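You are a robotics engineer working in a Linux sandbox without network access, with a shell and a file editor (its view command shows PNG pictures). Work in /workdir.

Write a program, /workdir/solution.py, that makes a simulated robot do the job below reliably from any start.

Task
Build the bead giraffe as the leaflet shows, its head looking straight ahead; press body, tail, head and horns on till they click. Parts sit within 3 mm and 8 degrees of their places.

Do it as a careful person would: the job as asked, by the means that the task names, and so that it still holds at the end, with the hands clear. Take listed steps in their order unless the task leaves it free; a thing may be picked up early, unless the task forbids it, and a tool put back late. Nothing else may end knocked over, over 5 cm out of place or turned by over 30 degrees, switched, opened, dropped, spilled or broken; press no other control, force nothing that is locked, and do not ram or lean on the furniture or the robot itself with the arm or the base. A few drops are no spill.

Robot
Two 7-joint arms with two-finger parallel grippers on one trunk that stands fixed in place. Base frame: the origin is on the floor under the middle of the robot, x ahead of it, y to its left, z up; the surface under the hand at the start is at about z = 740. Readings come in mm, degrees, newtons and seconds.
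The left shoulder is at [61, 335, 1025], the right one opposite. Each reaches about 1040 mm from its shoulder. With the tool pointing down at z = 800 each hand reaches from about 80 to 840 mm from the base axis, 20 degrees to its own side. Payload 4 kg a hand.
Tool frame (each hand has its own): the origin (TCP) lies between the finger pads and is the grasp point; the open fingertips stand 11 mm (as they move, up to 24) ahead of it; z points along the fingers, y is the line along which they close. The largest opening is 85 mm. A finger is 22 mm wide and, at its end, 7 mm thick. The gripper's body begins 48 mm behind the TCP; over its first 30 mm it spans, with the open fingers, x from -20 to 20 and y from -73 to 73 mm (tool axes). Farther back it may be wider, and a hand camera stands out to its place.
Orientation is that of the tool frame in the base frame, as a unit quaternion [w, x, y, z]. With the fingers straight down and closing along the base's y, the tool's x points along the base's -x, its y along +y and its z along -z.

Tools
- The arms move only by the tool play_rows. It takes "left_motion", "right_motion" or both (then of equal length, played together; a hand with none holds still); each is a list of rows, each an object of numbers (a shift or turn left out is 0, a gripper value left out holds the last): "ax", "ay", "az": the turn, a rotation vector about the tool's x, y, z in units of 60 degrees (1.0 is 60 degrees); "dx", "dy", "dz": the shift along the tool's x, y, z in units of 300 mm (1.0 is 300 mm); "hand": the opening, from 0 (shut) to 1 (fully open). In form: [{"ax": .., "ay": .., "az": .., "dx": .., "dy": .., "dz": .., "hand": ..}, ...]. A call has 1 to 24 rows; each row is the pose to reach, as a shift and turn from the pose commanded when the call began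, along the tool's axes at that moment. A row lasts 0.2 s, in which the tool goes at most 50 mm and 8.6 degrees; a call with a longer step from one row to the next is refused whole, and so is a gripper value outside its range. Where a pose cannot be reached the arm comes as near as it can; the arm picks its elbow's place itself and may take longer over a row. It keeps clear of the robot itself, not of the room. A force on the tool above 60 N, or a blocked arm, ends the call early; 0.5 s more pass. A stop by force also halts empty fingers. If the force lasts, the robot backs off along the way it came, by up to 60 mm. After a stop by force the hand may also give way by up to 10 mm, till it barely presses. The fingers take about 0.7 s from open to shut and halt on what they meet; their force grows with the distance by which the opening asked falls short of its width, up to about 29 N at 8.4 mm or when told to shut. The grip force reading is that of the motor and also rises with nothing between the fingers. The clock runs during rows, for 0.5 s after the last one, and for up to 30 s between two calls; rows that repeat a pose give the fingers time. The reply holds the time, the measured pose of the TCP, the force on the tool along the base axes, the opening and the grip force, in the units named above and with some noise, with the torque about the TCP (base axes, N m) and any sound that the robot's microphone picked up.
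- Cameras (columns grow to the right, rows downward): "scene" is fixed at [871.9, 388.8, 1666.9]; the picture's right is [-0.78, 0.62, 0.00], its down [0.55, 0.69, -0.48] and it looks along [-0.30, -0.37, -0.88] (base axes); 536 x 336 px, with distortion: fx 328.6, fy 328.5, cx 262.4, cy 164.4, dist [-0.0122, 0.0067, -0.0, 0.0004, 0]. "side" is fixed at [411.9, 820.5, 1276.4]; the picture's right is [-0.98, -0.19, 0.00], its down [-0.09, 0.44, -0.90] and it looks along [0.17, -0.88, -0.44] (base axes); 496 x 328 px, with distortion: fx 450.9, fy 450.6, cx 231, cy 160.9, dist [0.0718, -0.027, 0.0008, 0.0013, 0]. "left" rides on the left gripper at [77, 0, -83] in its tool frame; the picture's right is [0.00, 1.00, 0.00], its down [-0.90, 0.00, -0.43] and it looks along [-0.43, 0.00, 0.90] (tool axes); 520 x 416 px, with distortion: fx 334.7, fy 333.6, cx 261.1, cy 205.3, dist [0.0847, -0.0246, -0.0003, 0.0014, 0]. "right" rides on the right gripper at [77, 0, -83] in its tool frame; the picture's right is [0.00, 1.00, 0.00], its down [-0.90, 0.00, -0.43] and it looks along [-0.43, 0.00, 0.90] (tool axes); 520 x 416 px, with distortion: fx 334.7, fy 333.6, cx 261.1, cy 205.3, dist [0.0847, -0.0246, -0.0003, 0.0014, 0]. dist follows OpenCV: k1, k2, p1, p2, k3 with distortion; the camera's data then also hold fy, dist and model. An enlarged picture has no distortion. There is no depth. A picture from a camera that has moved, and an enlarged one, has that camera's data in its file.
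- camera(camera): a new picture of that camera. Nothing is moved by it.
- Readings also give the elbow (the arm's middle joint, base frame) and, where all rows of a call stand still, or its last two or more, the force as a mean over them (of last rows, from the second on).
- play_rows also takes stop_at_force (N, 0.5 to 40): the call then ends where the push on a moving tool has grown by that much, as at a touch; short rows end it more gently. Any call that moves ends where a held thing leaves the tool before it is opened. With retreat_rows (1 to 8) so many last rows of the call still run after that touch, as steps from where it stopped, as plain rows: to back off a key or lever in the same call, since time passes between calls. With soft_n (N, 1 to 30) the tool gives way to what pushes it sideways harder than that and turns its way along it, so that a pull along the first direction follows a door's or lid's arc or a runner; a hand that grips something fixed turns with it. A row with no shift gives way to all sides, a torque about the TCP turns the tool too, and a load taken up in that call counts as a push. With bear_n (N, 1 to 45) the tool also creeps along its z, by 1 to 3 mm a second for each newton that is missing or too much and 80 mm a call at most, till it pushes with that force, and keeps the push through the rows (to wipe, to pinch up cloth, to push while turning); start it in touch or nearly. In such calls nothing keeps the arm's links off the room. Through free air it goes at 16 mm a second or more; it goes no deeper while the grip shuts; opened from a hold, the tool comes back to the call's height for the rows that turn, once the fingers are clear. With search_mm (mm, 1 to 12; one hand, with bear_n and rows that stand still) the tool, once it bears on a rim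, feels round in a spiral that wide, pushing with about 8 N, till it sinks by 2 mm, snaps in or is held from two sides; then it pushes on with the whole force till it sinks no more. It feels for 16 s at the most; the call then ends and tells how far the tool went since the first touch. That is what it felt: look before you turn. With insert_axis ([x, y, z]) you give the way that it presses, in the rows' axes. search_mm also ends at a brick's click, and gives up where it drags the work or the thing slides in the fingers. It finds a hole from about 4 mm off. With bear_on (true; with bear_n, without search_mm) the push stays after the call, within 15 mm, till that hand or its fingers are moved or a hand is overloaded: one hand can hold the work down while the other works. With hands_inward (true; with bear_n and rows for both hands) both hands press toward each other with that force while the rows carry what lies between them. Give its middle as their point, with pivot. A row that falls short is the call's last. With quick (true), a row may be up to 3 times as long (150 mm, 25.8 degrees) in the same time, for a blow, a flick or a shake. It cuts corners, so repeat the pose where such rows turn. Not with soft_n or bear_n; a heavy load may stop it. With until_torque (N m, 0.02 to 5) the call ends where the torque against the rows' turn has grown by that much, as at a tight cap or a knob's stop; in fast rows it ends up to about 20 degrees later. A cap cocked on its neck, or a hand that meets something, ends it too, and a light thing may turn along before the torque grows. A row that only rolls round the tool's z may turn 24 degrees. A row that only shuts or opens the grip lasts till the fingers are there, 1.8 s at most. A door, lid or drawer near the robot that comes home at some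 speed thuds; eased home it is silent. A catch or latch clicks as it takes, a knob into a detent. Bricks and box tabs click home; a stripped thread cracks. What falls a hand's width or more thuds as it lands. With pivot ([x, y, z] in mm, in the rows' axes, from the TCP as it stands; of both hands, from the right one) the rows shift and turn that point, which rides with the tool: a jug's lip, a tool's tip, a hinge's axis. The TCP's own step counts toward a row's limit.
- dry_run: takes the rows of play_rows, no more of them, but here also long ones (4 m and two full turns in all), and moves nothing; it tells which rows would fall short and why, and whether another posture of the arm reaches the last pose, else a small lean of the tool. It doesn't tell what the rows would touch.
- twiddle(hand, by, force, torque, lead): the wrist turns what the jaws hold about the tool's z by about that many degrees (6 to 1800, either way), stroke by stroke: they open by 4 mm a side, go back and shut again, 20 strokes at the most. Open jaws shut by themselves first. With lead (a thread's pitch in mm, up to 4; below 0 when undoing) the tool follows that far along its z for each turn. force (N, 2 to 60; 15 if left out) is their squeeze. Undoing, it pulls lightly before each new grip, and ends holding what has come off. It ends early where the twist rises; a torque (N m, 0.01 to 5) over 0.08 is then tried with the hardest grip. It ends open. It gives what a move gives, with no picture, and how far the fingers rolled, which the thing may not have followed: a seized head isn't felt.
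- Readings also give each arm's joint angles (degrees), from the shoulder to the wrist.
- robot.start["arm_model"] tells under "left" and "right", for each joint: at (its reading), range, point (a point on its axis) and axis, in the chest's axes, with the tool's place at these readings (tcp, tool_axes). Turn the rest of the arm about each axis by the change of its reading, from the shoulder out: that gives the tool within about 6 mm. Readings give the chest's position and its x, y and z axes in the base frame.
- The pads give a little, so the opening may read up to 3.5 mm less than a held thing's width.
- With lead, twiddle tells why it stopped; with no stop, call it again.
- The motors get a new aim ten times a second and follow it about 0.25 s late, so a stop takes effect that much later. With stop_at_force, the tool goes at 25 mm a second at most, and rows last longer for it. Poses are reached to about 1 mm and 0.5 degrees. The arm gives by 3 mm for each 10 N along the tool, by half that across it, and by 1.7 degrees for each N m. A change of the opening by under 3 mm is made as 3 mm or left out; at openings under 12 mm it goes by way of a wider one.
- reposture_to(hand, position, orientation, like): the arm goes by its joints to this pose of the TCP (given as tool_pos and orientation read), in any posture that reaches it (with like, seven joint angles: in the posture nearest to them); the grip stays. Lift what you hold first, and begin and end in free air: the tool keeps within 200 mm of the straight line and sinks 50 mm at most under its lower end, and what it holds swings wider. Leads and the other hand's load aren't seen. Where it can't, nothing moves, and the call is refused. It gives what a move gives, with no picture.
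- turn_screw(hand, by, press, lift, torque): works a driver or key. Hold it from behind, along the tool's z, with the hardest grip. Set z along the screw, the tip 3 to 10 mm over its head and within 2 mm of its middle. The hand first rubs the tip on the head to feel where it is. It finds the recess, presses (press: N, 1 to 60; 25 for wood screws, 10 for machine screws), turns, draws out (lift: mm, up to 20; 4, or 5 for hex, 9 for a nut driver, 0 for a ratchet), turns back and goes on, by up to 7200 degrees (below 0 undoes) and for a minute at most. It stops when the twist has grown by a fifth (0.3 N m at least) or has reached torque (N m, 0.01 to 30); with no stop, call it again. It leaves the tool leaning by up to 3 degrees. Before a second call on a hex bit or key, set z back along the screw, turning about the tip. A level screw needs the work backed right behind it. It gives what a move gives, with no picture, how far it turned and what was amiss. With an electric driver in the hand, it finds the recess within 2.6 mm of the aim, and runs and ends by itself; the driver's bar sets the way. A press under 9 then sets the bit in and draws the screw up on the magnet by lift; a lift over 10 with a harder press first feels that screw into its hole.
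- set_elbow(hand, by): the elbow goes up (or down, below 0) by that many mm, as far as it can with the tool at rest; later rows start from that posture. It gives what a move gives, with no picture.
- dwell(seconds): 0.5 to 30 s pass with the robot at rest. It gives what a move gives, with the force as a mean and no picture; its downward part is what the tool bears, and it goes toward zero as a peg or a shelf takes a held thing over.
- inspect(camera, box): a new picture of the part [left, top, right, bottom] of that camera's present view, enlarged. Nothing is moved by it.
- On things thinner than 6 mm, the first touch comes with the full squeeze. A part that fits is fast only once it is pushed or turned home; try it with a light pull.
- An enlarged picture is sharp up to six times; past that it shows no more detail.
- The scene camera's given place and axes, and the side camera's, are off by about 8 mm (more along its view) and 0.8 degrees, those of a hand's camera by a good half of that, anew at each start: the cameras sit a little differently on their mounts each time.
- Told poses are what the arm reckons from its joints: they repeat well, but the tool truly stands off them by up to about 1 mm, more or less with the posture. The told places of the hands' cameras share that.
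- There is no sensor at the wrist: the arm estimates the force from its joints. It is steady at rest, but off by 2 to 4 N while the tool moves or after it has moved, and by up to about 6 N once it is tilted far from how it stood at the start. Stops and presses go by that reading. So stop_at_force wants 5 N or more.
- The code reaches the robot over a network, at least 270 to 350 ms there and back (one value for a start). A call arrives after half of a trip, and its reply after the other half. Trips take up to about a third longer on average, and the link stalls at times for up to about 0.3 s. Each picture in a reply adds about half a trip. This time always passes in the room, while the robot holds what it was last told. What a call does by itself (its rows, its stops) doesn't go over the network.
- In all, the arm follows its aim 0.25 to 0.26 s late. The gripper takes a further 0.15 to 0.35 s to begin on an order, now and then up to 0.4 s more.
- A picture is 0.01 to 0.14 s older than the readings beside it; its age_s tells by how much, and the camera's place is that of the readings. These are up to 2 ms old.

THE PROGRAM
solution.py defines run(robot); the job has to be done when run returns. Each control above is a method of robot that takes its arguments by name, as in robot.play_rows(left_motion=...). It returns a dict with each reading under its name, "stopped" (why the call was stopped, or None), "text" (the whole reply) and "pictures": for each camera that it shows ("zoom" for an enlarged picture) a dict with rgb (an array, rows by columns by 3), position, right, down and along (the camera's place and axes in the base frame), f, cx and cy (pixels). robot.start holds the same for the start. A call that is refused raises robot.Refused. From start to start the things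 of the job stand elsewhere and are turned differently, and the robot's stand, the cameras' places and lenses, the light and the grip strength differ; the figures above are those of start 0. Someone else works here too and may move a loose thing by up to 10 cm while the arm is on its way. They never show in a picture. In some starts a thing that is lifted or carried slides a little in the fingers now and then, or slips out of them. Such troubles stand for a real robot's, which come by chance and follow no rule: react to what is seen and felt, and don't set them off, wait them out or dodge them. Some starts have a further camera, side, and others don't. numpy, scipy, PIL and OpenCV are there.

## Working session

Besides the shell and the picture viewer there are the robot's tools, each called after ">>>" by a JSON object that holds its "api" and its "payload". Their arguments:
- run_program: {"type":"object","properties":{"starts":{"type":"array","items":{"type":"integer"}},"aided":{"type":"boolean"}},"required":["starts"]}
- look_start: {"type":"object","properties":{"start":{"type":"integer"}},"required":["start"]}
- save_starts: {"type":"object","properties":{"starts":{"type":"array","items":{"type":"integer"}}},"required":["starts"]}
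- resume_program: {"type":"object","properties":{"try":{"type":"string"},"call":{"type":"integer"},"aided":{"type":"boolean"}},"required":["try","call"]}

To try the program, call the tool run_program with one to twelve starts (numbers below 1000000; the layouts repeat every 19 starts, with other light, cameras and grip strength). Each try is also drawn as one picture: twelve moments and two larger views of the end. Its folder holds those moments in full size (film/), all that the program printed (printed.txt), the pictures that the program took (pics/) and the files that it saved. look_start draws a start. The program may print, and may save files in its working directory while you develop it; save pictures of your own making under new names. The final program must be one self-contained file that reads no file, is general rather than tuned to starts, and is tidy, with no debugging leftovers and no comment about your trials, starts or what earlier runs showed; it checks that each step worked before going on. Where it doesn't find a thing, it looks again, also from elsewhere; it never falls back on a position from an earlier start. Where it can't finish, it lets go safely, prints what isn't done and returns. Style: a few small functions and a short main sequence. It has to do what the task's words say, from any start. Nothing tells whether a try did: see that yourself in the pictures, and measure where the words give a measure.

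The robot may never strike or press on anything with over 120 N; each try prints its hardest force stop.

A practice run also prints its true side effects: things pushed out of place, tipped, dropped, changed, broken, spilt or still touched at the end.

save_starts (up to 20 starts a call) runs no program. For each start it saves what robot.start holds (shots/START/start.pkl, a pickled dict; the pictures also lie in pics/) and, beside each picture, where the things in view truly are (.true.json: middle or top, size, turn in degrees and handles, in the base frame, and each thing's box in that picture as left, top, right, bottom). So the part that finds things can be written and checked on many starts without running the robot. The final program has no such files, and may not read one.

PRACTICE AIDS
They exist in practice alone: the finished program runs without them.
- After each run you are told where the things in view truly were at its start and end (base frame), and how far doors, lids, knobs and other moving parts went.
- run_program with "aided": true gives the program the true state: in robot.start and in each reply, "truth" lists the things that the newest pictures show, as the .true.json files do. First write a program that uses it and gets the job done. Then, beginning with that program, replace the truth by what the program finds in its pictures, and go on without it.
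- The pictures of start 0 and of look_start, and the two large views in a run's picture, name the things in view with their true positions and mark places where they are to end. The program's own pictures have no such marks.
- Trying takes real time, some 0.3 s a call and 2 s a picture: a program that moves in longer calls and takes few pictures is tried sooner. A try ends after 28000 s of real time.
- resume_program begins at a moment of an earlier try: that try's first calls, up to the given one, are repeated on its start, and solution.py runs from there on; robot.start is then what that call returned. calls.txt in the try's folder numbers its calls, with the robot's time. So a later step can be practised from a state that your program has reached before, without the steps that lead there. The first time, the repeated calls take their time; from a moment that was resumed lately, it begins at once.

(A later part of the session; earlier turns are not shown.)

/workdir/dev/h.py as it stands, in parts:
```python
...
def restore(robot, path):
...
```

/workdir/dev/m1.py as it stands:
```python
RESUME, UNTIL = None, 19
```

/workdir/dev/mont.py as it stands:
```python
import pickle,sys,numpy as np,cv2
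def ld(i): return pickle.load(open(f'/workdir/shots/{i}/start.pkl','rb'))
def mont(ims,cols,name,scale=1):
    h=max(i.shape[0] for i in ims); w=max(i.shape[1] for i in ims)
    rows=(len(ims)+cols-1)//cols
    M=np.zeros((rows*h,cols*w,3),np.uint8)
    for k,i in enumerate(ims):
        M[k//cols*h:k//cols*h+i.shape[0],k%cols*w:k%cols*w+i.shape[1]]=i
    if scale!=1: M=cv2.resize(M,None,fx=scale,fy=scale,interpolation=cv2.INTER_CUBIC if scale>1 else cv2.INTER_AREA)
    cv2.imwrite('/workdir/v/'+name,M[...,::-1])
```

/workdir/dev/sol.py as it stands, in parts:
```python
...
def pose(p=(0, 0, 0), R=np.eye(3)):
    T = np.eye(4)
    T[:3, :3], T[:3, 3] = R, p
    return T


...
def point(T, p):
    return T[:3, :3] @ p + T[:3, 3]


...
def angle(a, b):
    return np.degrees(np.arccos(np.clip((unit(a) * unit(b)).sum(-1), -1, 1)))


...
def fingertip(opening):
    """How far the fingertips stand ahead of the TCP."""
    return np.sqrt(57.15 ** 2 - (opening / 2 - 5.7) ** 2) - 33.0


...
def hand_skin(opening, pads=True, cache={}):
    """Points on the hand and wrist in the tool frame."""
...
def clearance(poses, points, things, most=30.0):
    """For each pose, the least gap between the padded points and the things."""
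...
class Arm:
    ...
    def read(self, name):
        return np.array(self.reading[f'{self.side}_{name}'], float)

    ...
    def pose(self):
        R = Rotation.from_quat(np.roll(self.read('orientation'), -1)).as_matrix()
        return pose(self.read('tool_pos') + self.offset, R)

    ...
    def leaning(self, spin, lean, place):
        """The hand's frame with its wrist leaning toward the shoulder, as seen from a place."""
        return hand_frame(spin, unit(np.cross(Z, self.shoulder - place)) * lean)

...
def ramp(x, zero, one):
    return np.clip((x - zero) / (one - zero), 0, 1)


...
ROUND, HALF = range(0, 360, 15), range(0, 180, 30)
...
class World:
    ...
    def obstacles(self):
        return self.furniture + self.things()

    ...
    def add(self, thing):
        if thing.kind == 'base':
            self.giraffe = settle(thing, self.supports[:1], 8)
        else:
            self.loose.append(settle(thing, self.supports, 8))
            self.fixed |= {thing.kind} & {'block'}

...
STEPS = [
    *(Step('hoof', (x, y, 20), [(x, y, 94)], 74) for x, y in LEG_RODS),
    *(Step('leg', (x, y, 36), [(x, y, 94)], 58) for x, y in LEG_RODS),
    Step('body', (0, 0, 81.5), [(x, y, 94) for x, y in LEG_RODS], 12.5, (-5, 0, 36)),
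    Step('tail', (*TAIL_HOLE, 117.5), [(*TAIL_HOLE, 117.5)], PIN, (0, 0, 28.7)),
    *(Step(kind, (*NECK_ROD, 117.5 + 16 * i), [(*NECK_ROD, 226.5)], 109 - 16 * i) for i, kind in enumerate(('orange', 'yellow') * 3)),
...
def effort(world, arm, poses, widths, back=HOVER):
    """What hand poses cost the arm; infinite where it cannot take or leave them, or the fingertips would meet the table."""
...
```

```bash
cd /workdir && sed -n '1180,1219p' runs/029_start31/log.txt | cut -c1-230; ls runs/029_start31/ov | tail -30 | tr '\n' ' '; cat runs/029_start31/printed.txt
```

```text
  fit fitted body[345.9 -52.7 902. ] y-160.0 t36.1 s0.76 moved [ 0.1 -0.5  0. ] [ 0.2 -0.1 -0.1] match 0.12
  fit fitted body[347.7 -52.1 902. ] y-160.2 t34.6 s0.76 moved [2.  0.1 0. ] [ 0.5 -1.4 -0.1] match 0.30
  fit fitted body[350.8 -49.9 902. ] y-159.8 t0.2 s0.76 moved [-4.4 -1.1 -0. ] [ 0.2 -0.1  0.1] match 0.66
  fit fitted body[353.4 -49.5 902. ] y-160.4 t5.6 s0.76 moved [-1.8 -0.7  0. ] [-0.4  1.3 -0.4] match 0.37
  fit fitted body[355.  -48.7 902. ] y-160.3 t2.0 s0.76 moved [-0.2  0.1 -0. ] [ 1.7 -4.7 -0.3] match 0.22
  fit fitted body[356.5 -48.8 902. ] y-160.5 t12.0 s0.76 moved [ 1.4 -0.   0. ] [-0.9  2.9 -0.6] match 0.29
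  fit fitted body[354.8 -49.4 902. ] y-160.0 t15.2 s0.76 moved [-0.3 -0.6  0. ] [-0.1  0.2  0. ] match 0.13
  fit fitted body[354.8 -49.3 902. ] y-160.4 t24.2 s0.76 moved [-0.3 -0.5  0. ] [-0.3  0.7 -0.6] match 0.14
  fit fitted body[355.  -49.5 902. ] y-159.9 t24.5 s0.76 moved [-0.2 -0.7  0. ] [ 0.3 -0.5  0.1] match 0.12
  fit fitted body[354.9 -49.3 902. ] y-160.0 t36.4 s0.76 moved [-0.3 -0.5  0. ] [ 0.1 -0.4 -0.2] match 0.11
  fit fitted body[355.1 -48.8 902. ] y-160.2 t35.9 s0.76 moved [-0.1  0.  -0. ] [-0.  -0.1 -0.1] match 0.07
  fit fitted body[344.5 -52.7 902. ] y-160.6 t1.2 s0.76 moved [ 1.1  0.4 -0. ] [ 0.4 -1.1 -0.6] match 0.21
  fit fitted body[344.4 -53.3 902. ] y-160.7 t6.6 s0.76 moved [ 1.  -0.2  0. ] [-0.2  0.3 -0.8] match 0.16
  fit fitted body[343.3 -52.6 902. ] y-160.1 t5.4 s0.76 moved [-0.1  0.5 -0. ] [ 0.5 -1.5 -0.1] match 0.26
  fit fitted body[343.8 -52.9 902. ] y-160.0 t15.2 s0.76 moved [ 0.3  0.2 -0. ] [ 0.  -0.3 -0.1] match 0.12
  fit fitted body[346.3 -52.3 902. ] y-160.3 t15.8 s0.76 moved [ 2.9  0.8 -0. ] [-0.3  0.7 -0.2] match 0.33
  fit fitted body[343.1 -52.9 902. ] y-159.8 t25.7 s0.76 moved [-0.3  0.2 -0. ] [ 0.2 -0.7  0.1] match 0.13
  fit fitted body[346.2 -52.9 902. ] y-160.1 t24.3 s0.76 moved [2.8 0.2 0. ] [ 0.3 -0.7 -0. ] match 0.31
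  fit fitted body[342.9 -52.9 902. ] y-159.7 t35.8 s0.76 moved [-0.5  0.2 -0. ] [-0.1  0.1  0.1] match 0.10
  fit fitted body[346.9 -52.7 902. ] y-160.1 t32.9 s0.76 moved [3.5 0.4 0. ] [ 1.1 -2.9 -0. ] match 0.31
  fit fitted body[357.2 -47.6 902. ] y-160.0 t0.6 s0.76 moved [-0.3  0.4 -0. ] [-0.2  0.6 -0. ] match 0.19
  fit fitted body[356.7 -47.8 902. ] y-159.9 t4.1 s0.76 moved [-0.8  0.1 -0. ] [-1.   2.6  0.1] match 0.24
  fit fitted body[357.5 -47.5 902. ] y-160.1 t2.7 s0.76 moved [-0.   0.5 -0. ] [ 1.6 -4.1 -0.1] match 0.19
  fit fitted body[358.1 -47.6 902. ] y-160.1 t14.8 s0.76 moved [ 0.6  0.3 -0. ] [-0.   0.1 -0.2] match 0.28
  fit fitted body[357.7 -48.5 902. ] y-159.8 t15.2 s0.76 moved [ 0.2 -0.6  0. ] [0.  0.2 0.2] match 0.10
  fit fitted body[357.2 -48.4 902. ] y-160.4 t25.2 s0.76 moved [-0.3 -0.4  0. ] [ 0.1 -0.2 -0.5] match 0.10
  fit fitted body[357.6 -48.4 902. ] y-159.9 t24.9 s0.76 moved [ 0.1 -0.5  0. ] [ 0.1 -0.1  0.1] match 0.10
  fit fitted body[357.5 -48.1 902. ] y-159.9 t36.1 s0.76 moved [ 0.  -0.2  0. ] [ 0.1 -0.1 -0. ] match 0.06
  fit fitted body[357.3 -47.4 902. ] y-160.3 t36.1 s0.76 moved [-0.2  0.6 -0. ] [-0.1  0.1 -0.1] match 0.08
  fit fitted body[350.4 -50.  902. ] y-159.8 t0.4 s0.68 moved [-0.1  0.1 -0. ] [-0.1  0.2  0. ] match 0.68
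LOAD body 620 mouth [ 0.  -0.6 -0. ] turn [-0.1 -0.3  0.1] m 0.68
622 t1200 line_up>visit>travel r 8 [341.9 -71.4 888.2] F [-0.1 -0.1 -1.5] o 54.0 
623 inspect sight_giraffe>zoom>zoom 
  fit sight_giraffe base[400.8 -49.6 750. ] y-159.2 t0.0 s0.00 moved [0.4 1.  0. ] [-0.   0.   0.8] match 0.64
624 inspect sight_giraffe>zoom>zoom 
  fit sight_giraffe base[400.8 -49.7 750. ] y-159.2 t0.0 s0.00 moved [ 0.  -0.1  0. ] [ 0.  0. -0.] match 0.63
625 t1205 mount>engage>glide r 10 [417.7 -42.7 885.8] F [ 0.7 -0.2 -2.2] o 54.0 
626 t1207 mount>engage>glide r 6 [418.3 -43.3 873. ] F [ 0.6  0.2 -0.9] o 54.0 
627 t1211 mount>engage>feel r 19 [418.1 -42.9 857.9] F [ 1.1 -1.6  0.8] o 54.0 
depth body (0, 0) 7.8 7.8
0413.jpg 0414.jpg 0422.jpg 0430.jpg 0443.jpg 0446.jpg 0447.jpg 0455.jpg 0465.jpg 0478.jpg 0481.jpg 0482.jpg 0490.jpg 0495.jpg 0507.jpg 0510.jpg 0511.jpg 0519.jpg 0524.jpg 0539.jpg 0554.jpg 0574.jpg 0593.jpg 0608.jpg 0620.jpg 0623.jpg 0624.jpg 0636.jpg 0761.jpg 0766.jpg Not done: the right arm found no way back; Not done: not put on: tail, orange, yellow, orange, yellow, orange, yellow, head, horn, horn; Not done: the right arm found no way back
```

```bash
cd /workdir && cat dev/m.py; python3 dev/m.py a.png 3 1 0 $(ls runs/029_start31/ov/06[0-3]*.jpg | tail -5) runs/029_start31/ov/0761.jpg
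```

```text
import sys,glob; sys.path.insert(0,'/workdir/dev')
from mont import *
# usage: m.py out cols gain flip files...
out,cols,gain,flip=sys.argv[1],int(sys.argv[2]),float(sys.argv[3]),int(sys.argv[4])
ims=[]
for f in sys.argv[5:]:
    im=cv2.imread(f)[...,::-1]
    if flip: im=im[::-1,::-1]
    im=np.clip(im*gain,0,255).astype(np.uint8).copy()
    cv2.putText(im,f.split('/')[-1][:-4],(3,14),0,.5,(0,255,255),1); ims.append(im)
mont(ims,cols,out)
```

View /workdir/v/a.png

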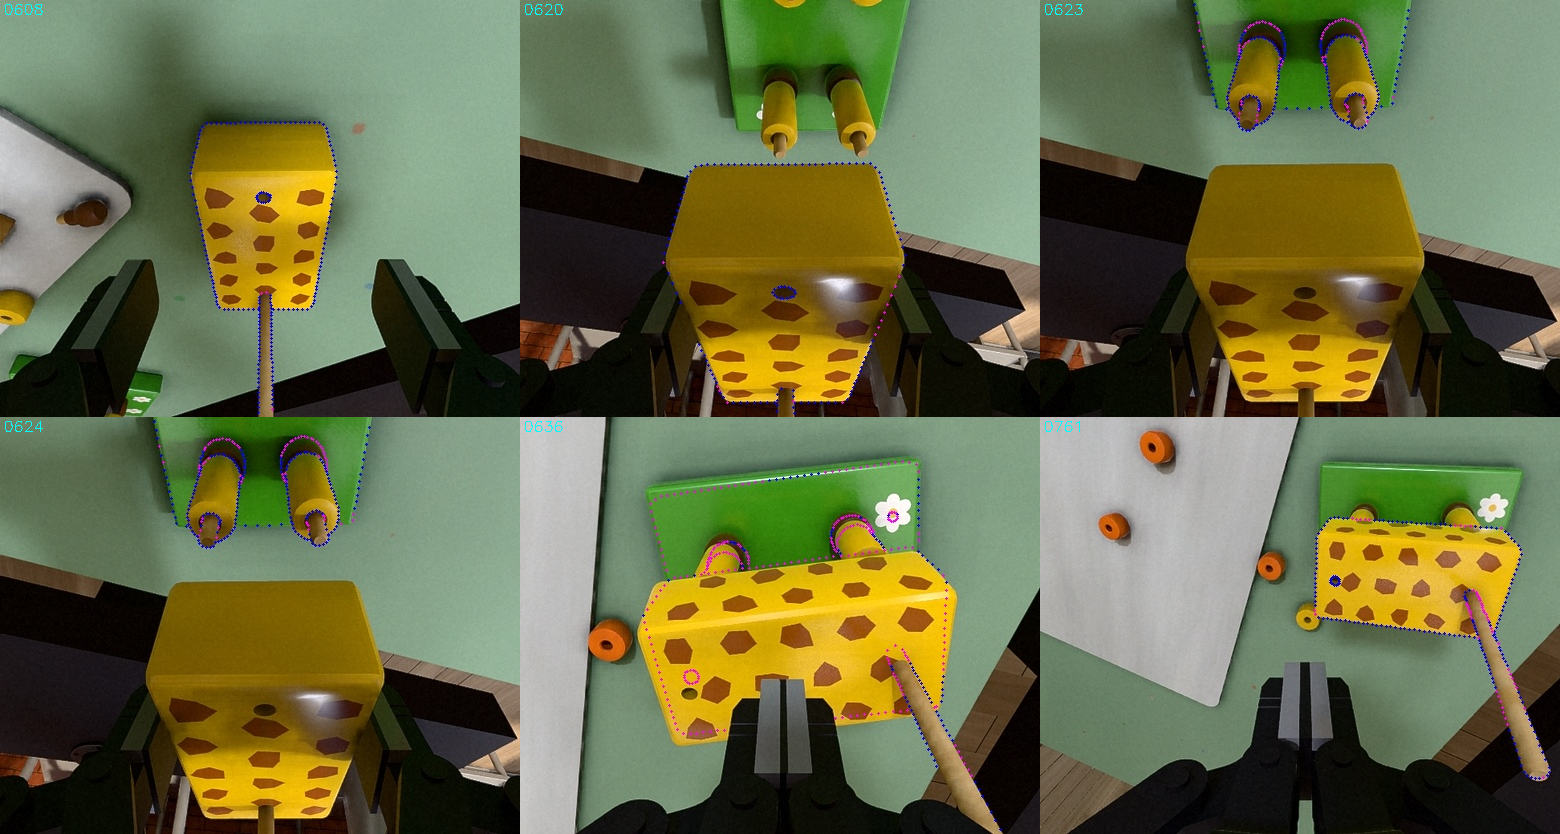

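```bash
cd /workdir && for r in runs/02[6-9]_start*; do echo "$r $(grep -A40 'depth body' $r/log.txt | grep -E '^touch|fit sight_giraffe|heard' | sed 's/.*match/m/; s/.*heard/heard/' | head -5 | tr '\n' ' ')"; done | cut -c1-200
cat > dev/o21.py <<'EOF'
exec(open('sol.py').read()); UNTIL=99; RESUME=None
exec(open('h.py').read())
LOG=sys.stdout
w=restore(None,'../runs/029_start31/cp741.pkl'); arm=w.busy; step=STEPS[8]
print(arm.side, len(w.built))
world=w
top = point(world.giraffe.pose, np.add(step.seat, step.press))
opts=[(spin,lean) for spin in ROUND for lean in (0, 8, 16)]
poses = np.array([pose(top, arm.leaning(spin, lean, top)) @ pose(-fingertip(0) * Z) for spin,lean in opts])
gaps = clearance(poses + pose(6 * Z) - pose(), hand_skin(0, pads=False), world.obstacles(), 20)
e=effort(world, arm, poses, 0, 0)
costs = e + angle(poses[:, :3, 2], -Z) / 10 + 3 * ramp(gaps, 20, 0) ** 2
for i in np.argsort(costs)[:12]: print(opts[i], round(costs[i],2), round(e[i],2), round(gaps[i],1))
EOF
cd dev && python3 o21.py
```

```text
runs/026_start25 
runs/027_start26 
runs/028_start19 m 0.58 m 0.59 touch [ 0.3 -0.7  1.3] heard: snap touch [-0.1 -0.4  0. ] [-1.3  2.7 23.9] 
runs/028_start21 m 0.56 m 0.37 touch [ 0.7 -0.3  2.5] heard: snap touch [ 0.2 -0.1  0.9] [-4.8  0.7 15.9] 
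runs/028_start24 m 0.52 m 0.66 touch [ 0.7 -0.2  1.5] heard: snap touch [0.3 0.3 0.4] [-1.5  0.5 13.2] 
runs/028_start27 m 0.57 m 0.53 touch [ 0.2 -0.2  1.9] heard: snap touch [-0.2 -0.3  0.1] [ 0.   0.3 23.2] 
runs/028_start28 m 0.56 m 0.65 touch [-0.1 -0.4  0.7] heard: snap touch [-0.3 -0.5 -0.8] [-1.6  2.1 16.1] 
runs/028_start29 m 0.60 m 0.55 touch [0.1 0.1 4.6] heard: snap touch [ 0.1 -0.4  3.4] [-4.3  1.5 16.8] 
runs/029_start31 m 0.24 
runs/029_start32 m 0.65 m 0.57 touch [-0.1 -0.1  1.5] heard: snap touch [-0.4 -0.2  0.4] [-1.4  0.2 11.2] 
runs/029_start33 
runs/029_start34 m 0.59 m 0.53 touch [-0.  -0.2  2.3] heard: snap touch [-0.1 -0.4  0.7] [-0.9  0.5 21.8] 
runs/029_start35 m 0.53 m 0.86 heard: snap touch [ 0.  -0.5  0.9] touch [ 0.  -0.5  0.9] [2.  2.2 4.8] 
runs/029_start36 m 0.63 m 0.81 touch [-0.  -0.8  1.4] heard: snap touch [ 0.1 -0.7  0.1] [-0.7  0.9 12.5] 
right 9
(105, 0) 3.0 0.0 -1
(195, 0) 3.0 0.0 -4
(30, 0) 3.0 0.0 -3
(0, 0) 3.0 0.0 -8
(120, 0) 3.0 0.0 -3
(135, 0) 3.0 0.0 -4
(150, 0) 3.0 0.0 0
(15, 0) 3.0 0.0 -7
(240, 0) 3.0 0.0 0
(255, 0) 3.0 0.0 -3
(270, 0) 3.0 0.0 0
(225, 0) 3.0 0.0 -5grep: runs/026_start25/log.txt: No such file or directory
grep: runs/027_start26/log.txt: No such file or directory
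```

```bash
cd /workdir && cat src/50_search.py src/40_vision.py
```

```text
# ---------------------------------------------------------------- finding things

TABLE, MAT, MAT_SIZE = 740.0, 746.0, np.array([300.0, 600.0])
CELL = 3.0
AREA = np.array([(230, -720), (1000, 720)])

# The ways a part can rest: a turn that lays it on a side, and the headings worth trying.
ROUND, HALF = range(0, 360, 15), range(0, 180, 30)
SIDES = [0 * X, 90 * X, -90 * X, 90 * Y, -90 * Y, 180 * X]
RESTS = {'body': [(side, ROUND) for side in SIDES[:5]], 'head': [(side, ROUND) for side in SIDES],
         'block': [(0 * X, ROUND[:12])], 'horn': [(90 * Y, ROUND[::2])], 'tail': [(78 * Y, ROUND[::2])],
         'leg': [(0 * X, [0]), (90 * Y, ROUND[:12]), (30 * Y, [-30, 0, 30]), (55 * Y, [-30, 0, 30])],
         **dict.fromkeys(('hoof', 'orange', 'yellow'), [(0 * X, [0]), (90 * Y, HALF)])}


def floor_under(points, supports):
    """The height of the highest support under each point."""
    heights = np.full(points.shape[:-1], TABLE)
    for support in supports:
        local = apply(inverse(support.pose), points[..., :2] @ np.eye(2, 3) + support.centre[2] * Z)
        heights[support.bulk.distance(local) < -1] = support.centre[2] + support.bulk.half[2]
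    return heights


def resting(thing, R):
    """The thing turned by R, standing at the origin."""
    thing = thing.at(pose(R=R))
    return thing.at(pose(-np.r_[thing.centre[:2], thing.corners()[:, 2].min()], R))


def settle(thing, supports, most=3.0):
    """The thing as it must rest on a support, if it was seen about so."""
    R, half = thing.pose[:3, :3], thing.bulk.half
    lying = thing.bulk.lathed and abs(R[2, 2]) < 0.5
    up = unit(Z - R[:, 2] * R[2, 2]) if lying else max((*R.T, *-R.T), key=lambda axis: axis[2])
    if thing.kind not in PEGS and angle(up, Z) < (125 / half.max() if lying or not thing.bulk.lathed else 12):
        thing = thing.at(moved(thing.pose, np.r_[0, 0, 0, swing(up, Z)], thing.centre))
    gap = gap_under(thing, supports)
    return thing.at(shifted(thing.pose, -gap * Z)) if abs(gap) < most else thing


def gap_under(thing, supports):
    points = thing.corners() if thing.kind in PEGS else apply(thing.pose, thing.bulk.skin(3)[:, :3])
    return (points[:, 2] - floor_under(points, supports)).min()


def top_views(views, colours, area, height, known=()):
    """For each cell of a level grid, the share of the views that show each colour there, known things left out."""
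    shape = ((area[1] - area[0]) / CELL).astype(int)
    total = np.zeros((*shape, len(colours) + 1), np.float32)
    for view in views:
        free = 1 - view.cover([view.fingers, *known])
        images = np.dstack([view.channels[colour] * free for colour in colours] + [255 * free])
        total += view.ground(images, np.r_[area[0], height], CELL, shape)
    return np.moveaxis(total[..., :-1] / np.maximum(total[..., -1:], 300), -1, 0)


def top_view(views, colour, height):
    return top_views(views, [colour], AREA, height)[0]


class Footprints:
    """A top view of the parts that are not known yet, each cut a little above what it rests on."""

    def __init__(self, views, area, known, supports, furniture):
        cells = area[0] + CELL * np.moveaxis(np.indices(((area[1] - area[0]) / CELL).astype(int)), 0, -1)
        floors = floor_under(cells, supports)
        self.places = np.dstack([cells, floors])
        ground = furniture[0].distance(self.places - 50 * Z) < -12
        for leaflet in furniture[2:]:
            ground &= leaflet.distance(self.places + 8 * Z) > 0
        self.filled = ground * sum((floors == floor) * ramp(top_views(views, (WARM, YELLOW, RED), area, floor + 8, known), 0.5, 0.9)
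                                   for floor in np.unique(floors))

    def spots(self):
        """The middles of the filled patches, the fullest first."""
        blurred = ndimage.gaussian_filter(self.filled[WARM], 1.5) + 1e-6 * self.places.sum(-1)
        peaks = (blurred > 0.2) & (blurred == ndimage.maximum_filter(blurred, 7))
        return self.places[peaks][np.argsort(-blurred[peaks])]

    def guess(self, kind, R, allowed):
        """How well a kind of thing, turned by R, fills the plan at best, and the thing put there."""
        thing = resting(Thing(kind, pose()), R)
        n = int(thing.bulk.half.max() / CELL) + 7
        gap = thing.distance(np.dstack([*(np.indices((2 * n + 1,) * 2) - n) * CELL, np.full((2 * n + 1,) * 2, 8)]))
        inside, around = gap < 0.5, (gap > 3) & (gap < 8)
        inside, around = inside / inside.sum(), around / around.sum()
        response = (cv2.filter2D(self.filled[WARM], -1, 0.5 * inside - 0.7 * around, borderType=cv2.BORDER_CONSTANT)
                    + cv2.filter2D(self.filled[thing.bulk.colour], -1, 0.5 * inside, borderType=cv2.BORDER_CONSTANT))[allowed]
        return response.max(), thing.at(shifted(thing.pose, self.places[allowed][response.argmax()]))

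    def guesses(self, kinds, spot, radius):
        """Likely poses of these kinds of things near a spot."""
        allowed, found = np.linalg.norm(self.places[..., :2] - spot[:2], axis=-1) < radius, []
        for kind in kinds:
            for side, headings in RESTS[kind]:
                tried = [self.guess(kind, turn(heading * Z) @ turn(side), allowed) for heading in headings]
                found += sorted(tried, key=lambda pair: -pair[0])[:6]
        least = max(0.6 * max(score for score, _ in found), 0.08)
        return [thing for score, thing in found if score > least]


def recognise(guesses, views, others, supports):
    """The guess that the views confirm best once it is fitted to them."""
    def judged(thing, count, reaches):
        seen = best_views(views, thing.centre, count)
        thing = fit(thing, seen, reaches)
        near = [other for other in others if other.distance(thing.centre) < 100]
        thing.score = match(thing, seen, near) * ramp(abs(gap_under(thing, supports)), 12, 2) * (len(seen) > 1)
        return thing

    rough = [judged(thing, 4, (5, 4, 3, 2) if thing.kind in SMALL else (12, *COARSE, 2)) for thing in guesses]
    fine = [judged(thing, 7, FINE) for thing in sorted(rough, key=lambda thing: -thing.score)[:4]]
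    return max(fine, key=lambda thing: thing.score, default=None)


def fullest(image, size):
    """Where a window of a size holds most of a top view."""
    share = cv2.blur(image, tuple(int(s / CELL) for s in size[::-1]), borderType=cv2.BORDER_CONSTANT)
    return AREA[0] + CELL * np.array(np.unravel_index(share.argmax(), share.shape))


def find_base(views, shape):
    middle = np.r_[fullest(top_view(views, GREEN, MAT + 15), (135, 135)), MAT - 2]
    seen = best_views(views, middle + 20 * Z, 6)
    if len(seen) < 2:
        raise Trouble('the base is not in sight')
    bases = [Thing('base', pose(middle, turn(yaw * Z)), shape) for yaw in range(0, 360, 30)]
    bases = [fit(base, seen, (20, 15, 12, *COARSE), (20, 20, 0.2, 0.2, 0.2, 20)) for base in bases]
    return max(bases, key=lambda base: sum(match(fit(base, [view], COARSE[2:]), [view]) for view in seen))


def find_furniture(views):
    """Table, mat and the two leaflets, as solids."""
    grey, green, corner = top_view(views, GREY, TABLE + 4), top_view(views, PALE, TABLE + 4), AREA[0]
    rough, grey = fullest(grey - 3 * green, MAT_SIZE), grey - green > 0.5
    table, mat = (corner + CELL * np.argwhere(ndimage.binary_opening(mask, iterations=3)) for mask in (green > 0.7, grey))
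    middle, _, yaw = cv2.minAreaRect(np.float32(mat[(np.abs(mat - rough) < MAT_SIZE / 2 + 14).all(1)]))
    things = [Thing('table', pose(), [box((*table.min(0), 600), (1300, table[:, 1].max(), TABLE))]),
              Thing('mat', pose((*middle, 0), turn(((yaw + 45) % 90 - 45) * Z)), [box((*-MAT_SIZE / 2, 700), (*MAT_SIZE / 2, MAT))])]
    edge = middle[0] + MAT_SIZE[0] / 2
    first = int((edge + 12 - corner[0]) / CELL)
    feet = corner[0] + CELL * (first - 0.5 + grey[first:].argmax(0))
    across = corner[1] + CELL * np.arange(grey.shape[1]) - middle[1]
    for side in (-1, 1):
        use = grey[first:].any(0) & (np.abs(across * side - 230) < 230)
        foot, slant = least_squares(lambda p: np.r_[p[0] + p[1] * across[use] - feet[use], p[1]],
                                    (np.median(np.r_[feet[use], edge + 30]), 0), loss='cauchy', f_scale=2).x
        low, high = sorted((0, 520 * side))
        T = pose((foot, middle[1], TABLE), turn(-np.degrees(slant) * Z) @ turn(-62 * Y))
        things.append(Thing('leaflet', T, [box((0, low, -200), (420, high, 0))]))
    return things


# ---------------------------------------------------------------- pictures and fitting

COARSE, FINE = (9, 9, 6, 4, 3), (3, 2, 1.5, 1, 1)


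def camera_pose(picture):
    axes = np.stack([picture['right'], picture['down'], picture['along']], 1)
    return pose(picture['position'], Rotation.from_matrix(axes).as_matrix())


def ramp(x, zero, one):
    return np.clip((x - zero) / (one - zero), 0, 1)


def colour_channels(image):
    """How well each pixel fits each of the colours."""
    hue, sat, value = cv2.split(cv2.cvtColor(image + 2, cv2.COLOR_RGB2HSV))
    hue = (hue + 60) % 360 - 60
    dim = ramp(value, 62, 38)
    warm = ramp(sat - 0.08 * dim, 0.25, 0.52) * ramp(hue, -15, -5) * ramp(hue - 8 * dim, 75, 58)
    channels = [warm,
                warm * ramp(hue, 33, 41) * ramp(sat, 0.4, 0.7),
                warm * np.maximum(ramp(hue, 40, 33), dim),
                warm * ramp(hue, 26, 32),
                ramp(sat, 0.3, 0.6) * ramp(hue, 62, 80) * ramp(hue, 140, 125),
                ramp(sat, 0.2, 0.08) * ramp(value, 25, 50),
                ramp(sat, 0.08, 0.2) * ramp(hue, 80, 100) * ramp(hue, 190, 170),
                np.log(260 / value) / 5]
    return [(255 * np.clip(c, 0, 1)).astype(np.uint8) for c in channels]


def white_of(views):
    """The colour cast and gain of a camera, taken from the grey mat and the white leaflets."""
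    pixels = np.concatenate([view.rgb[::6, ::6].reshape(-1, 3) for view in views])
    shades = np.log(pixels[pixels.min(1) > 30].astype(float))
    tints = shades - shades.mean(1, keepdims=True)
    pale = tints[np.linalg.norm(tints, axis=1) < 0.4]
    cast = np.median(pale[pale[:, 1] < np.percentile(pale[:, 1], 25)], 0)
    for _ in range(15):
        weights = np.exp(-((tints - cast) ** 2).sum(1) / 0.003)
        cast = np.average(tints, 0, weights)
    return np.exp(np.average(shades, 0, weights)) / 140


class View:
    def __init__(self, picture, arm):
        self.arm, self.rgb, self.told = arm, picture['rgb'], camera_pose(picture)
        self.f, self.centre = picture['f'], np.array([picture['cx'], picture['cy']])
        self.size = np.array(self.rgb.shape[1::-1])
        self.fingers = arm.fingers(arm.pose)
        self.develop()

    def develop(self):
        self.channels = colour_channels(cv2.GaussianBlur(self.rgb * np.float32(1 / self.arm.white), (0, 0), 0.7))
        return self

    @property
    def pose(self):
        return shifted(self.told @ self.arm.correction, self.arm.offset)

    def project(self, points):
        T = self.pose
        q = (points - T[:3, 3]) @ T[:3, :3]
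        return q[..., :2] / np.maximum(q[..., 2:], 1) * self.f + self.centre, q

    def sees(self, pixels, border=3):
        return ((pixels > border) & (pixels < self.size - 1 - border)).all(-1)

    def cover(self, things):
        """Mask of the pixels that these things fill."""
        mask = np.zeros(self.size[::-1], np.uint8)
        for thing in things:
            for solid in thing.solids:
                pixels = self.project(apply(thing.pose, solid.points))[0]
                cv2.fillConvexPoly(mask, cv2.convexHull(np.clip(pixels, -9999, 9999).astype(np.int32)), 1)
        return cv2.dilate(mask, np.ones((5, 5)))

    def ground(self, image, corner, cell, shape):
        """An image of this view laid flat on a level grid, whose rows run along x."""
        lens = np.array([[self.f, 0, self.centre[0]], [0, self.f, self.centre[1]], [0, 0, 1]])
        H = lens @ self.pose[:3, :3].T @ np.c_[cell * Y, cell * X, corner - self.pose[:3, 3]]
        return cv2.warpPerspective(image, H, tuple(shape[::-1]), flags=cv2.INTER_LINEAR | cv2.WARP_INVERSE_MAP)


def sample(image, pixels, normals, offsets):
    where = (pixels[:, None] + normals[:, None] * offsets[..., None]).astype(np.float32)
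    return cv2.remap(image, where, None, cv2.INTER_LINEAR, borderMode=cv2.BORDER_REPLICATE).astype(np.float32)


def find_edges(view, colour, pixels, normals, reach, rough, sharp):
    """How far out along each normal a thing of this colour ends, and how clearly."""
    offsets, rows = np.arange(-13, 14) * max(reach / 10, 0.6), np.arange(len(pixels))
    profile = cv2.blur(sample(view.channels[colour], pixels, normals, offsets), (3, 1)) / (30 if colour == DARK else 255)
    clarity = np.maximum(profile[:, 1:-5] - profile[:, 5:-1], 0)
    if colour != DARK and not rough:
        shades = cv2.blur(np.log(sample(view.rgb, pixels, normals, offsets) + 20), (3, 1))
        contrast = ramp(np.linalg.norm(shades[:, 1:-5] - shades[:, 5:-1], axis=2), 0.15, 0.8)
        clarity = 0.7 * clarity + 0.4 * contrast * profile[:, 1:-5]
    best = np.argmax(clarity * (1 - 0.3 * np.linspace(-1, 1, 21) ** 2), 1)
    peak = np.maximum(clarity - 0.7 * clarity[rows, best, None], 0) * (np.abs(np.arange(21) - best[:, None]) < 3) + 1e-9
    offsets = peak @ offsets[3:-3] / peak.sum(1)
    if sharp:
        near = offsets[:, None] + np.arange(-6, 7) * 0.5
        colours = sample(view.rgb, pixels, normals, near)
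        peak = ((colours[:, 2:] - colours[:, :-2]) ** 2).sum(2) ** 2 * np.sqrt(np.hanning(13)[1:-1]) + 1e-9
        offsets = (peak * near[:, 1:-1]).sum(1) / peak.sum(1)
    return offsets, ramp(clarity[rows, best], 0.15, 0.85)


Edges = namedtuple('Edges', 'place outward offset strength weight solid colour')


def outline(view, solid, T, reach):
    """Points around a solid's silhouette, with the distance to the edge that the picture shows."""
    corners, camera = apply(T, solid.points), view.pose
    facing = solid.normal is None or angle(T[:3, :3] @ solid.normal, camera[:3, 3] - corners[0]) < 70
    pixels, q = view.project(corners)
    scale = view.f / q[:, 2].mean()
    a = cv2.convexHull(pixels.astype(np.float32), returnPoints=False)[:, 0]
    b = np.r_[a[1:], a[0]]
    sides = pixels[b] - pixels[a]
    lengths = np.hypot(*sides.T) + 1e-9
    ends = np.cumsum(lengths)
    n = int(np.clip(ends[-1] / scale / 1.5, 16, 120))
    along = (np.arange(n) + 0.5) * ends[-1] / n
    k = np.searchsorted(ends, along)
    places = corners[b[k]] + (corners[a[k]] - corners[b[k]]) * ((ends[k] - along) / lengths[k])[:, None]
    pixels, q = view.project(places)
    normals = sides[k, ::-1] * [1, -1] / lengths[k, None]
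    pixels += normals * solid.fur * scale
    offsets, strength = find_edges(view, solid.colour, pixels, normals, reach * scale, reach > 3, reach <= 1.5)
    outward = np.c_[normals, -(normals * q[:, :2]).sum(1) / q[:, 2]] @ camera[:3, :3].T
    weight = solid.weight * facing * view.sees(pixels) * (q[:, 2] > 30)
    return Edges(places, outward, offsets * q[:, 2] / view.f, strength, weight, np.full(n, solid), np.full(n, solid.colour))


def join(edges):
    return Edges(*map(np.concatenate, zip(*edges)))


def unhidden(edges, view, things):
    """The edges, with no weight where the things hide them and little where they back them in a like colour."""
    eye, weight = view.pose[:3, 3], edges.weight.copy()
    sight = edges.place + 0.6 * edges.outward - eye
    depth, backed = np.linalg.norm(sight, axis=1), np.zeros(len(weight), bool)
    for solid, entry in entries(things, eye, unit(sight)):
        met = np.isfinite(entry) & (edges.solid != solid)
        weight[met & (entry < depth - 2.5)] = 0
        if solid.colour <= WOOD:
            backed |= met & (edges.colour <= WOOD) & ((edges.colour == WARM) | ((edges.colour == RED) == (solid.colour == RED)))
    return edges._replace(weight=weight * np.where(backed, 0.2, 1))


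def edges_of(thing, view, reach, others=()):
    """The outlines of a thing's solids and marks in a view."""
    solids = [solid for solid in thing.shape if solid.weight and (solid.normal is None or reach < 10)]
    return unhidden(join([outline(view, solid, thing.pose, reach) for solid in solids]), view, [thing, *others])


def motion(edges, centre, R=np.eye(3)):
    """How the edges move with a shift along, and a turn about, the axes R at a centre."""
    return np.c_[edges.outward @ R, np.radians(np.cross(edges.place - centre, edges.outward) @ R)]


def solve(J, edges, reach, spread, gone=0):
    """The robust step that brings the outline onto the edges; spread is what is expected before looking."""
    step, prior = np.zeros(J.shape[1]), 1 / np.square(spread)
    for _ in range(3):
        w = edges.weight * edges.strength / (1 + ((edges.offset - J @ step) / (0.3 * reach)) ** 2)
        step = np.linalg.solve(J.T @ (J * w[:, None]) + np.diag(prior), J.T @ (w * edges.offset) - prior * gone)
    return step


def moved(T, step, centre, R=np.eye(3)):
    rotation = turn(R @ step[3:])
    return pose(centre + R @ step[:3] - rotation @ centre, rotation) @ T


def fit(thing, views, reaches, spread=(10, 10, 10, 20, 20, 20), R=np.eye(3), others=(), focus=None):
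    """The thing, moved to where the views show it.

    Spread limits its shift and turn along the axes R, and edges near the points of focus count most.
    """
    gone = np.zeros(6)
    for reach in reaches if views else ():
        edges = join([edges_of(thing, view, reach, others) for view in views])
        centre = thing.centre if focus is None else apply(thing.pose, focus).mean(0)
        if focus is not None:
            away = np.linalg.norm(edges.place[:, None] - apply(thing.pose, focus), axis=2).min(1)
            edges = edges._replace(weight=edges.weight * 3 / (1 + (away / 20) ** 2) ** 2)
        step = solve(motion(edges, centre, R), edges, reach, spread, gone)
        thing, gone = thing.at(moved(thing.pose, step, centre, R)), gone + step
    return thing


def match(thing, views, others=()):
    """The share of a thing's outline that the views confirm, leaving out what others cover."""
    found, visible, whole = 0.0, 0.0, 1e-9
    for view in views:
        own = edges_of(thing, view, 1.5)
        edges = unhidden(own, view, [view.fingers, *others])
        J = edges.outward @ view.pose[:3, :2]
        miss = edges.offset - J @ solve(J, edges, 3, (0.6, 0.6))
        found += edges.weight @ (edges.strength / (1 + (miss / 0.7) ** 2))
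        visible, whole = visible + edges.weight.sum(), whole + own.weight.sum()
    return found / max(visible, whole / 2)


def best_views(views, place, count):
    """Views that show a place, from directions that differ as much as can be."""
    left = [view for view in views if view.sees(view.project(place)[0], 20)]
    left.sort(key=lambda view: np.linalg.norm(view.pose[:3, 3] - place) / view.f)
    chosen = left[:1]
    while len(chosen) < min(count, len(left)):
        chosen.append(max((view for view in left if view not in chosen),
                          key=lambda view: min(angle(view.pose[:3, 3] - place, c.pose[:3, 3] - place) for c in chosen)))
    return chosen


def calibrate(arm, base, views, floors):
    """Finds how the hand's camera truly sits, from views of the base; returns the base."""
    for reach in (12, 12, *COARSE, *FINE, 1):
        base = settle(base, floors, 20) if reach < 5 else base
        found = [edges_of(base, view, reach) for view in views]
        edges = join(found)
        J = np.concatenate([-motion(e, view.pose[:3, 3], view.pose[:3, :3]) for e, view in zip(found, views)])
        gone = np.r_[np.zeros(6), arm.correction[:3, 3], turn_of(arm.correction[:3, :3])]
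        step = solve(np.c_[motion(edges, base.centre), J], edges, reach, [10, 10, 0.02, 5, 5, 5] + [5] * 3 + [0.6] * 3, gone)
        base = base.at(moved(base.pose, step[:6], base.centre))
        arm.correction = arm.correction @ pose(step[6:9], turn(step[9:]))
    return settle(base, floors)
```

```bash
cd /workdir && sed -n '/^281 /,/^299 /p' runs/029_start33/log.txt | cut -c1-200; ls runs/029_start33/pics | sed -n '60,80p' | tr '\n' ' '; grep -l "slipped" runs/0[12]*/log.txt | wc -l; ls -d runs/0[12]*/log.txt | wc -l;  grep -h -B1 "TROUBLE.*slipped" runs/0[12]*/log.txt | grep -v '^--' | cut -c1-110
```

```text
281 t522 engage>approach>travel r 20 [518.5 -61.6 903.4] F [-1.9 -1.  -0.4] o 0.0 heard: thud|stopped in row 19 (right hand): the held thing left the tool; the commanded pose is now the measured one
TROUBLE the hoof slipped
282 t523 recover>empty_hands>grip r 3 [518.4 -61.6 903.5] F [-2.4  0.4  0.1] o 0.0 
284 t528 orbit>visit>travel r 15 [ 470.4 -101.5  957.9] F [-1.6  1.  -1.8] o 0.0 
285 inspect orbit>zoom>zoom 
287 t533 orbit>visit>travel r 16 [595.6 -51.8 956.8] F [-1.8  0.1 -0.6] o 0.0 
288 inspect orbit>zoom>zoom 
290 t538 orbit>visit>travel r 20 [505.9 -58.6 966.4] F [-0.9  0.5 -2.4] o 0.0 
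291 t540 orbit>visit>travel r 2 [504.1 -58.5 966. ] F [-1.6 -1.2 -1.3] o 0.0 
292 inspect orbit>zoom>zoom 
294 t544 orbit>visit>travel r 16 [537.3 -47.7 970. ] F [-1.9  1.4 -1.7] o 0.0 
295 inspect orbit>zoom>zoom 
CLOSER [519.1 -61.7 903.4] 260 out ['orange[611.2  10.2 754. ] y10.9 t0.0 s0.84', 'orange[528.2  52.  754. ] y2.2 t0.0 s0.80'] in ['orange[611.3  10.3 754. ] y-1.8 t0.0 s0.85', 'orange[528.3  52.4 754
297 t550 use>park>travel r 20 [ 429.4 -267.4 1060.3] F [-2.2  0.7 -1.2] o 0.0 
298 t554 use>park>travel r 14 [ 329.7 -469.7 1060.8] F [ 0.9  1.1 -2.1] o 0.0 
299 reposture_to survey>use>park 
074_zoom.png 077_zoom.json 077_zoom.png 078_zoom.json 078_zoom.png 082_zoom.json 082_zoom.png 083_zoom.json 083_zoom.png 087_zoom.json 087_zoom.png 088_zoom.json 088_zoom.png 091_zoom.json 091_zoom.png 092_zoom.json 092_zoom.png 096_zoom.json 096_zoom.png 097_zoom.json 097_zoom.png 7
33
1715 t2786 shift>pick>glide r 7 [782.2  26.2 810.6] F [ 2.7 -1.2  0. ] o 0.0 stopped in row 7 (right hand): th
TROUBLE the body slipped
407 t817 mount>engage>travel r 20 [586.  -77.5 887. ] F [-0.6 -1.6  0.3] o 43.7 stopped in row 7 (right hand):
TROUBLE the body slipped
697 t1406 mount>engage>travel r 20 [ 459.5 -140.9 1038.4] F [ 0.  -2.4  0.4] o 0.0 heard: thud|stopped in row 
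TROUBLE the horn slipped
251 t440 mount>engage>travel l 20 [543.1 266.2 894.4] F [-0.3  0.7 -0.4] o 0.0 heard: thud|stopped in row 12 (
TROUBLE the hoof slipped
194 t366 mount>engage>travel r 12 [448.7  12.7 893.7] F [-0.1  0.8  1.3] o 0.0 stopped in row 12 (right hand):
TROUBLE the hoof slipped
191 t331 engage>approach>travel r 20 [614.5 130.3 891.3] F [-1.8 -0.3 -1.2] o 0.0 stopped in row 5 (right hand
TROUBLE the hoof slipped
474 t890 shift>set_down>travel l 20 [689.5   0.9 838.3] F [0.6 1.4 0.6] o 0.0 stopped in row 8 (left hand): th
TROUBLE the body slipped
498 t938 shift>set_down>travel l 20 [718.3   4.8 836.3] F [ 0.7 -1.1 -0.3] o 0.0 stopped in row 5 (left hand):
TROUBLE the body slipped
910 t1746 engage>approach>travel r 20 [ 513.4 -360.3 1051.9] F [-1.9  0.  -2.1] o 0.0 heard: thud|stopped in r
TROUBLE the horn slipped
707 t1363 mount>pick>glide l 7 [ 516.1 -178.   794.9] F [ 1.3 -1.4  1. ] o 0.0 stopped in row 7 (left hand): t
TROUBLE the head slipped
281 t522 engage>approach>travel r 20 [518.5 -61.6 903.4] F [-1.9 -1.  -0.4] o 0.0 heard: thud|stopped in row 1
TROUBLE the hoof slipped
```

```bash
cd /workdir && ls runs/029_start33/pics | grep png | sed -n '68,100p' | tr '\n' ' '; python3 dev/m.py a.png 2 1 0 $(ls runs/029_start33/pics/*.png | awk -F/ '{n=substr($NF,1,3)+0; if (n>=283 && n<=297) print}' | head -4)
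```

```text
126_zoom.png 135_zoom.png 139_zoom.png 143_zoom.png 146_zoom.png 150_zoom.png 153_zoom.png 157_zoom.png 166_zoom.png 171_zoom.png 174_zoom.png 178_zoom.png 181_zoom.png 185_zoom.png 189_zoom.png 200_zoom.png 211_zoom.png 214_zoom.png 215_zoom.png 224_zoom.png 233_zoom.png 243_zoom.png 246_zoom.png 247_zoom.png 256_zoom.png 261_zoom.png 271_zoom.png 274_zoom.png 275_zoom.png 284_zoom.png 293_zoom.png 316_zoom.png 326_zoom.png 
```

View /workdir/v/a.png

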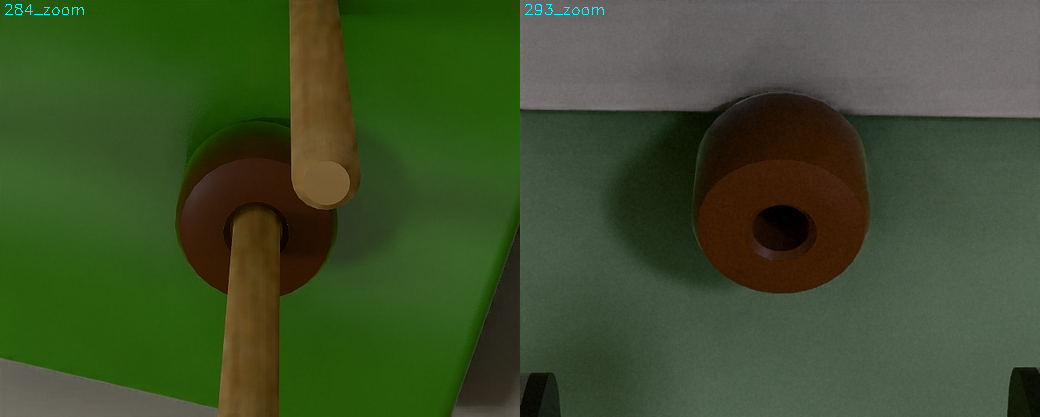

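```bash
cd /workdir && ls runs/029_start33/pics | grep png | sed -n '100,110p' | tr '\n' ' '; python3 dev/m.py a.png 3 1 0 $(ls runs/029_start33/pics/*.png | sed -n '100,105p')
```

```text
326_zoom.png 329_zoom.png 334_zoom.png 337_zoom.png 344_zoom.png 345_zoom.png 349_zoom.png 350_zoom.png 353_zoom.png 354_zoom.png 357_zoom.png 
```

View /workdir/v/a.png

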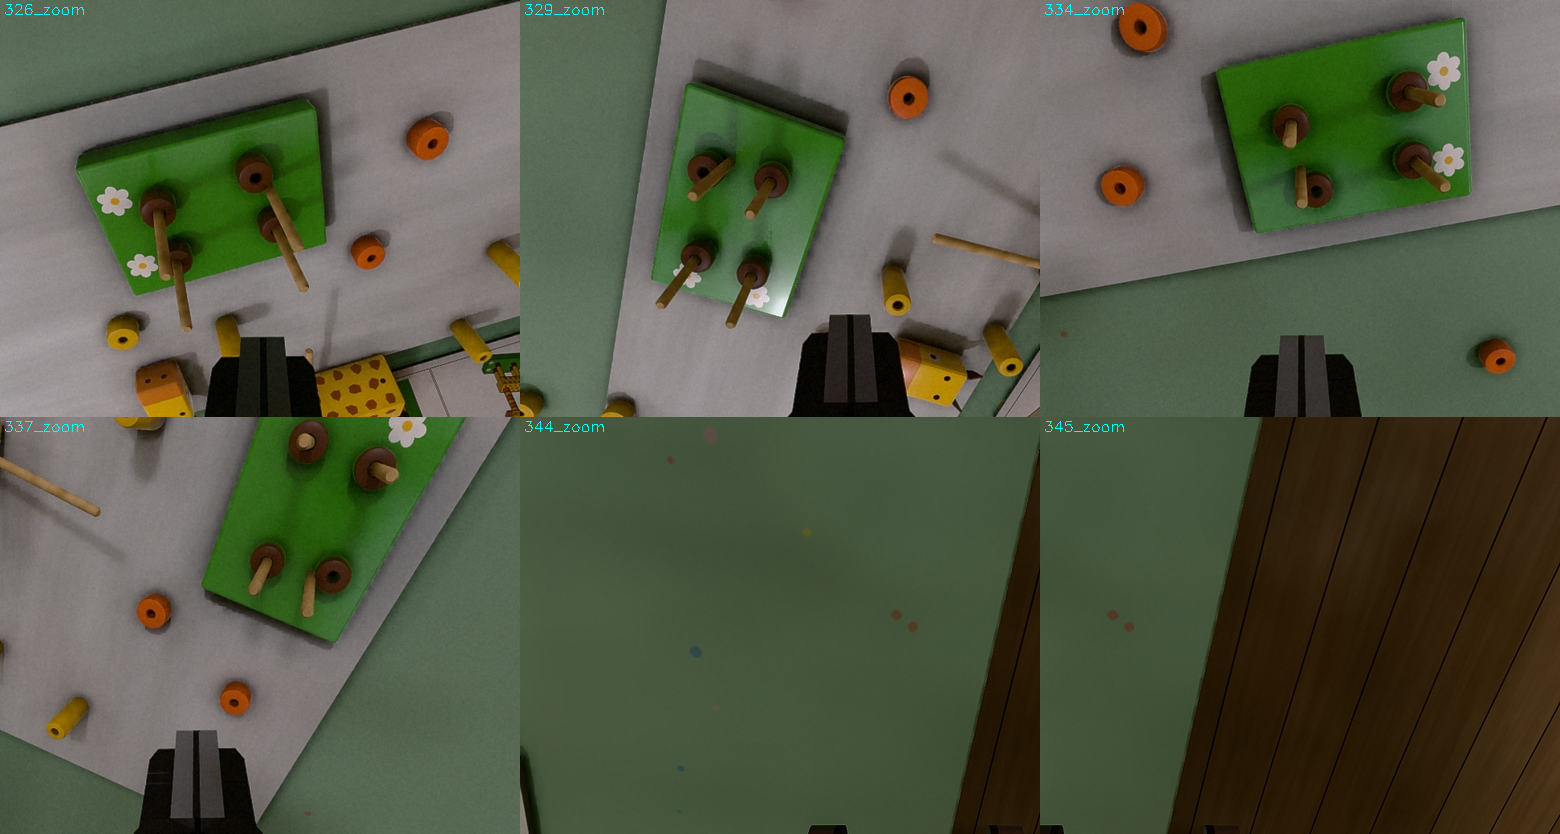

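```bash
cd /workdir && cat dev/ed.py dev/mk.sh dev/build.py; cat src/10_geometry.py; cp -r src src_029
```

```text
def sub(path, old, new, n=1):
    path='/workdir/src/'+path
    s=open(path).read(); assert s.count(old)==n, (path, old[:60], s.count(old))
    open(path,'w').write(s.replace(old,new))
def block(path, start, end, new):
    """replace from the line starting with start up to (not including) end"""
    path='/workdir/src/'+path
    s=open(path).read(); i=s.index(start); j=s.index(end,i+1) if end else len(s)
    open(path,'w').write(s[:i]+new+s[j:])
# usage: mk.sh [rundir call] [until]
cd /workdir
if [ -n "$2" ]; then echo "RESUME, UNTIL = '/workdir/runs/$1/cp$2.pkl', ${3:-19}" > dev/m1.py; else echo "RESUME, UNTIL = None, ${1:-19}" > dev/m1.py; fi
python3 dev/build.py h.py m1.py
import sys,glob
files=sorted(glob.glob('/workdir/src/*.py'))
s=''.join(open(f).read() for f in files)
open('/workdir/dev/sol.py','w').write(s)
for a in sys.argv[1:]: s+='\n\n'+open('/workdir/dev/'+a).read()
open('/workdir/solution.py','w').write(s)
compile(s,'solution.py','exec'); print(s.count('\n'),'lines')
"""Builds the bead giraffe.

Every part is a few convex solids. The hand cameras are calibrated on the giraffe's base, the
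parts are found by fitting their outlines to pictures from several sides, and grasps, regrasps
and routes are picked by checking a model of the hand against these solids. Units are mm and
degrees; a pose is a 4 x 4 matrix in the base frame.
"""
import copy
import itertools
import re
from collections import Counter, namedtuple

import cv2
import numpy as np
from scipy import ndimage
from scipy.optimize import least_squares
from scipy.spatial.transform import Rotation

X, Y, Z = np.eye(3)
DOWN = np.diag([-1.0, 1.0, -1.0])


class Trouble(Exception):
    """Something did not work out. As a rule the table has to be looked at again, first at the given place."""

    def __init__(self, message, place=None, look=True):
        super().__init__(message)
        self.place, self.look = place, look


# ---------------------------------------------------------------- poses

def turn(vector):
    return cv2.Rodrigues(np.radians(np.asarray(vector, float)))[0]


def turn_of(R):
    return Rotation.from_matrix(R).as_rotvec(degrees=True)


def pose(p=(0, 0, 0), R=np.eye(3)):
    T = np.eye(4)
    T[:3, :3], T[:3, 3] = R, p
    return T


def inverse(T):
    return pose(-T[:3, :3].T @ T[:3, 3], T[:3, :3].T)


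def apply(T, points):
    return np.asarray(points) @ np.swapaxes(T[..., :3, :3], -1, -2) + (T[:, None, :3, 3] if T.ndim > 2 else T[:3, 3])


def point(T, p):
    return T[:3, :3] @ p + T[:3, 3]


def shifted(T, offset):
    return pose(T[:3, 3] + offset, T[:3, :3])


def unit(v):
    return v / (np.linalg.norm(v, axis=-1, keepdims=True) + 1e-12)


def angle(a, b):
    return np.degrees(np.arccos(np.clip((unit(a) * unit(b)).sum(-1), -1, 1)))


def swing(a, b):
    """The rotation vector that takes direction a to direction b the shortest way."""
    return unit(np.cross(a, b) + 1e-9 * np.cross(a, [0.3, 0.9, 0.1])) * angle(a, b)


def hand_frame(spin, lean=(0, 0, 0)):
    return turn(lean) @ turn(spin * Z) @ DOWN


def lean_and_spin(R):
    lean = swing(-Z, R[:, 2])
    x = turn(-lean) @ R[:, 0]
    return lean, np.degrees(np.arctan2(-x[1], -x[0]))
```

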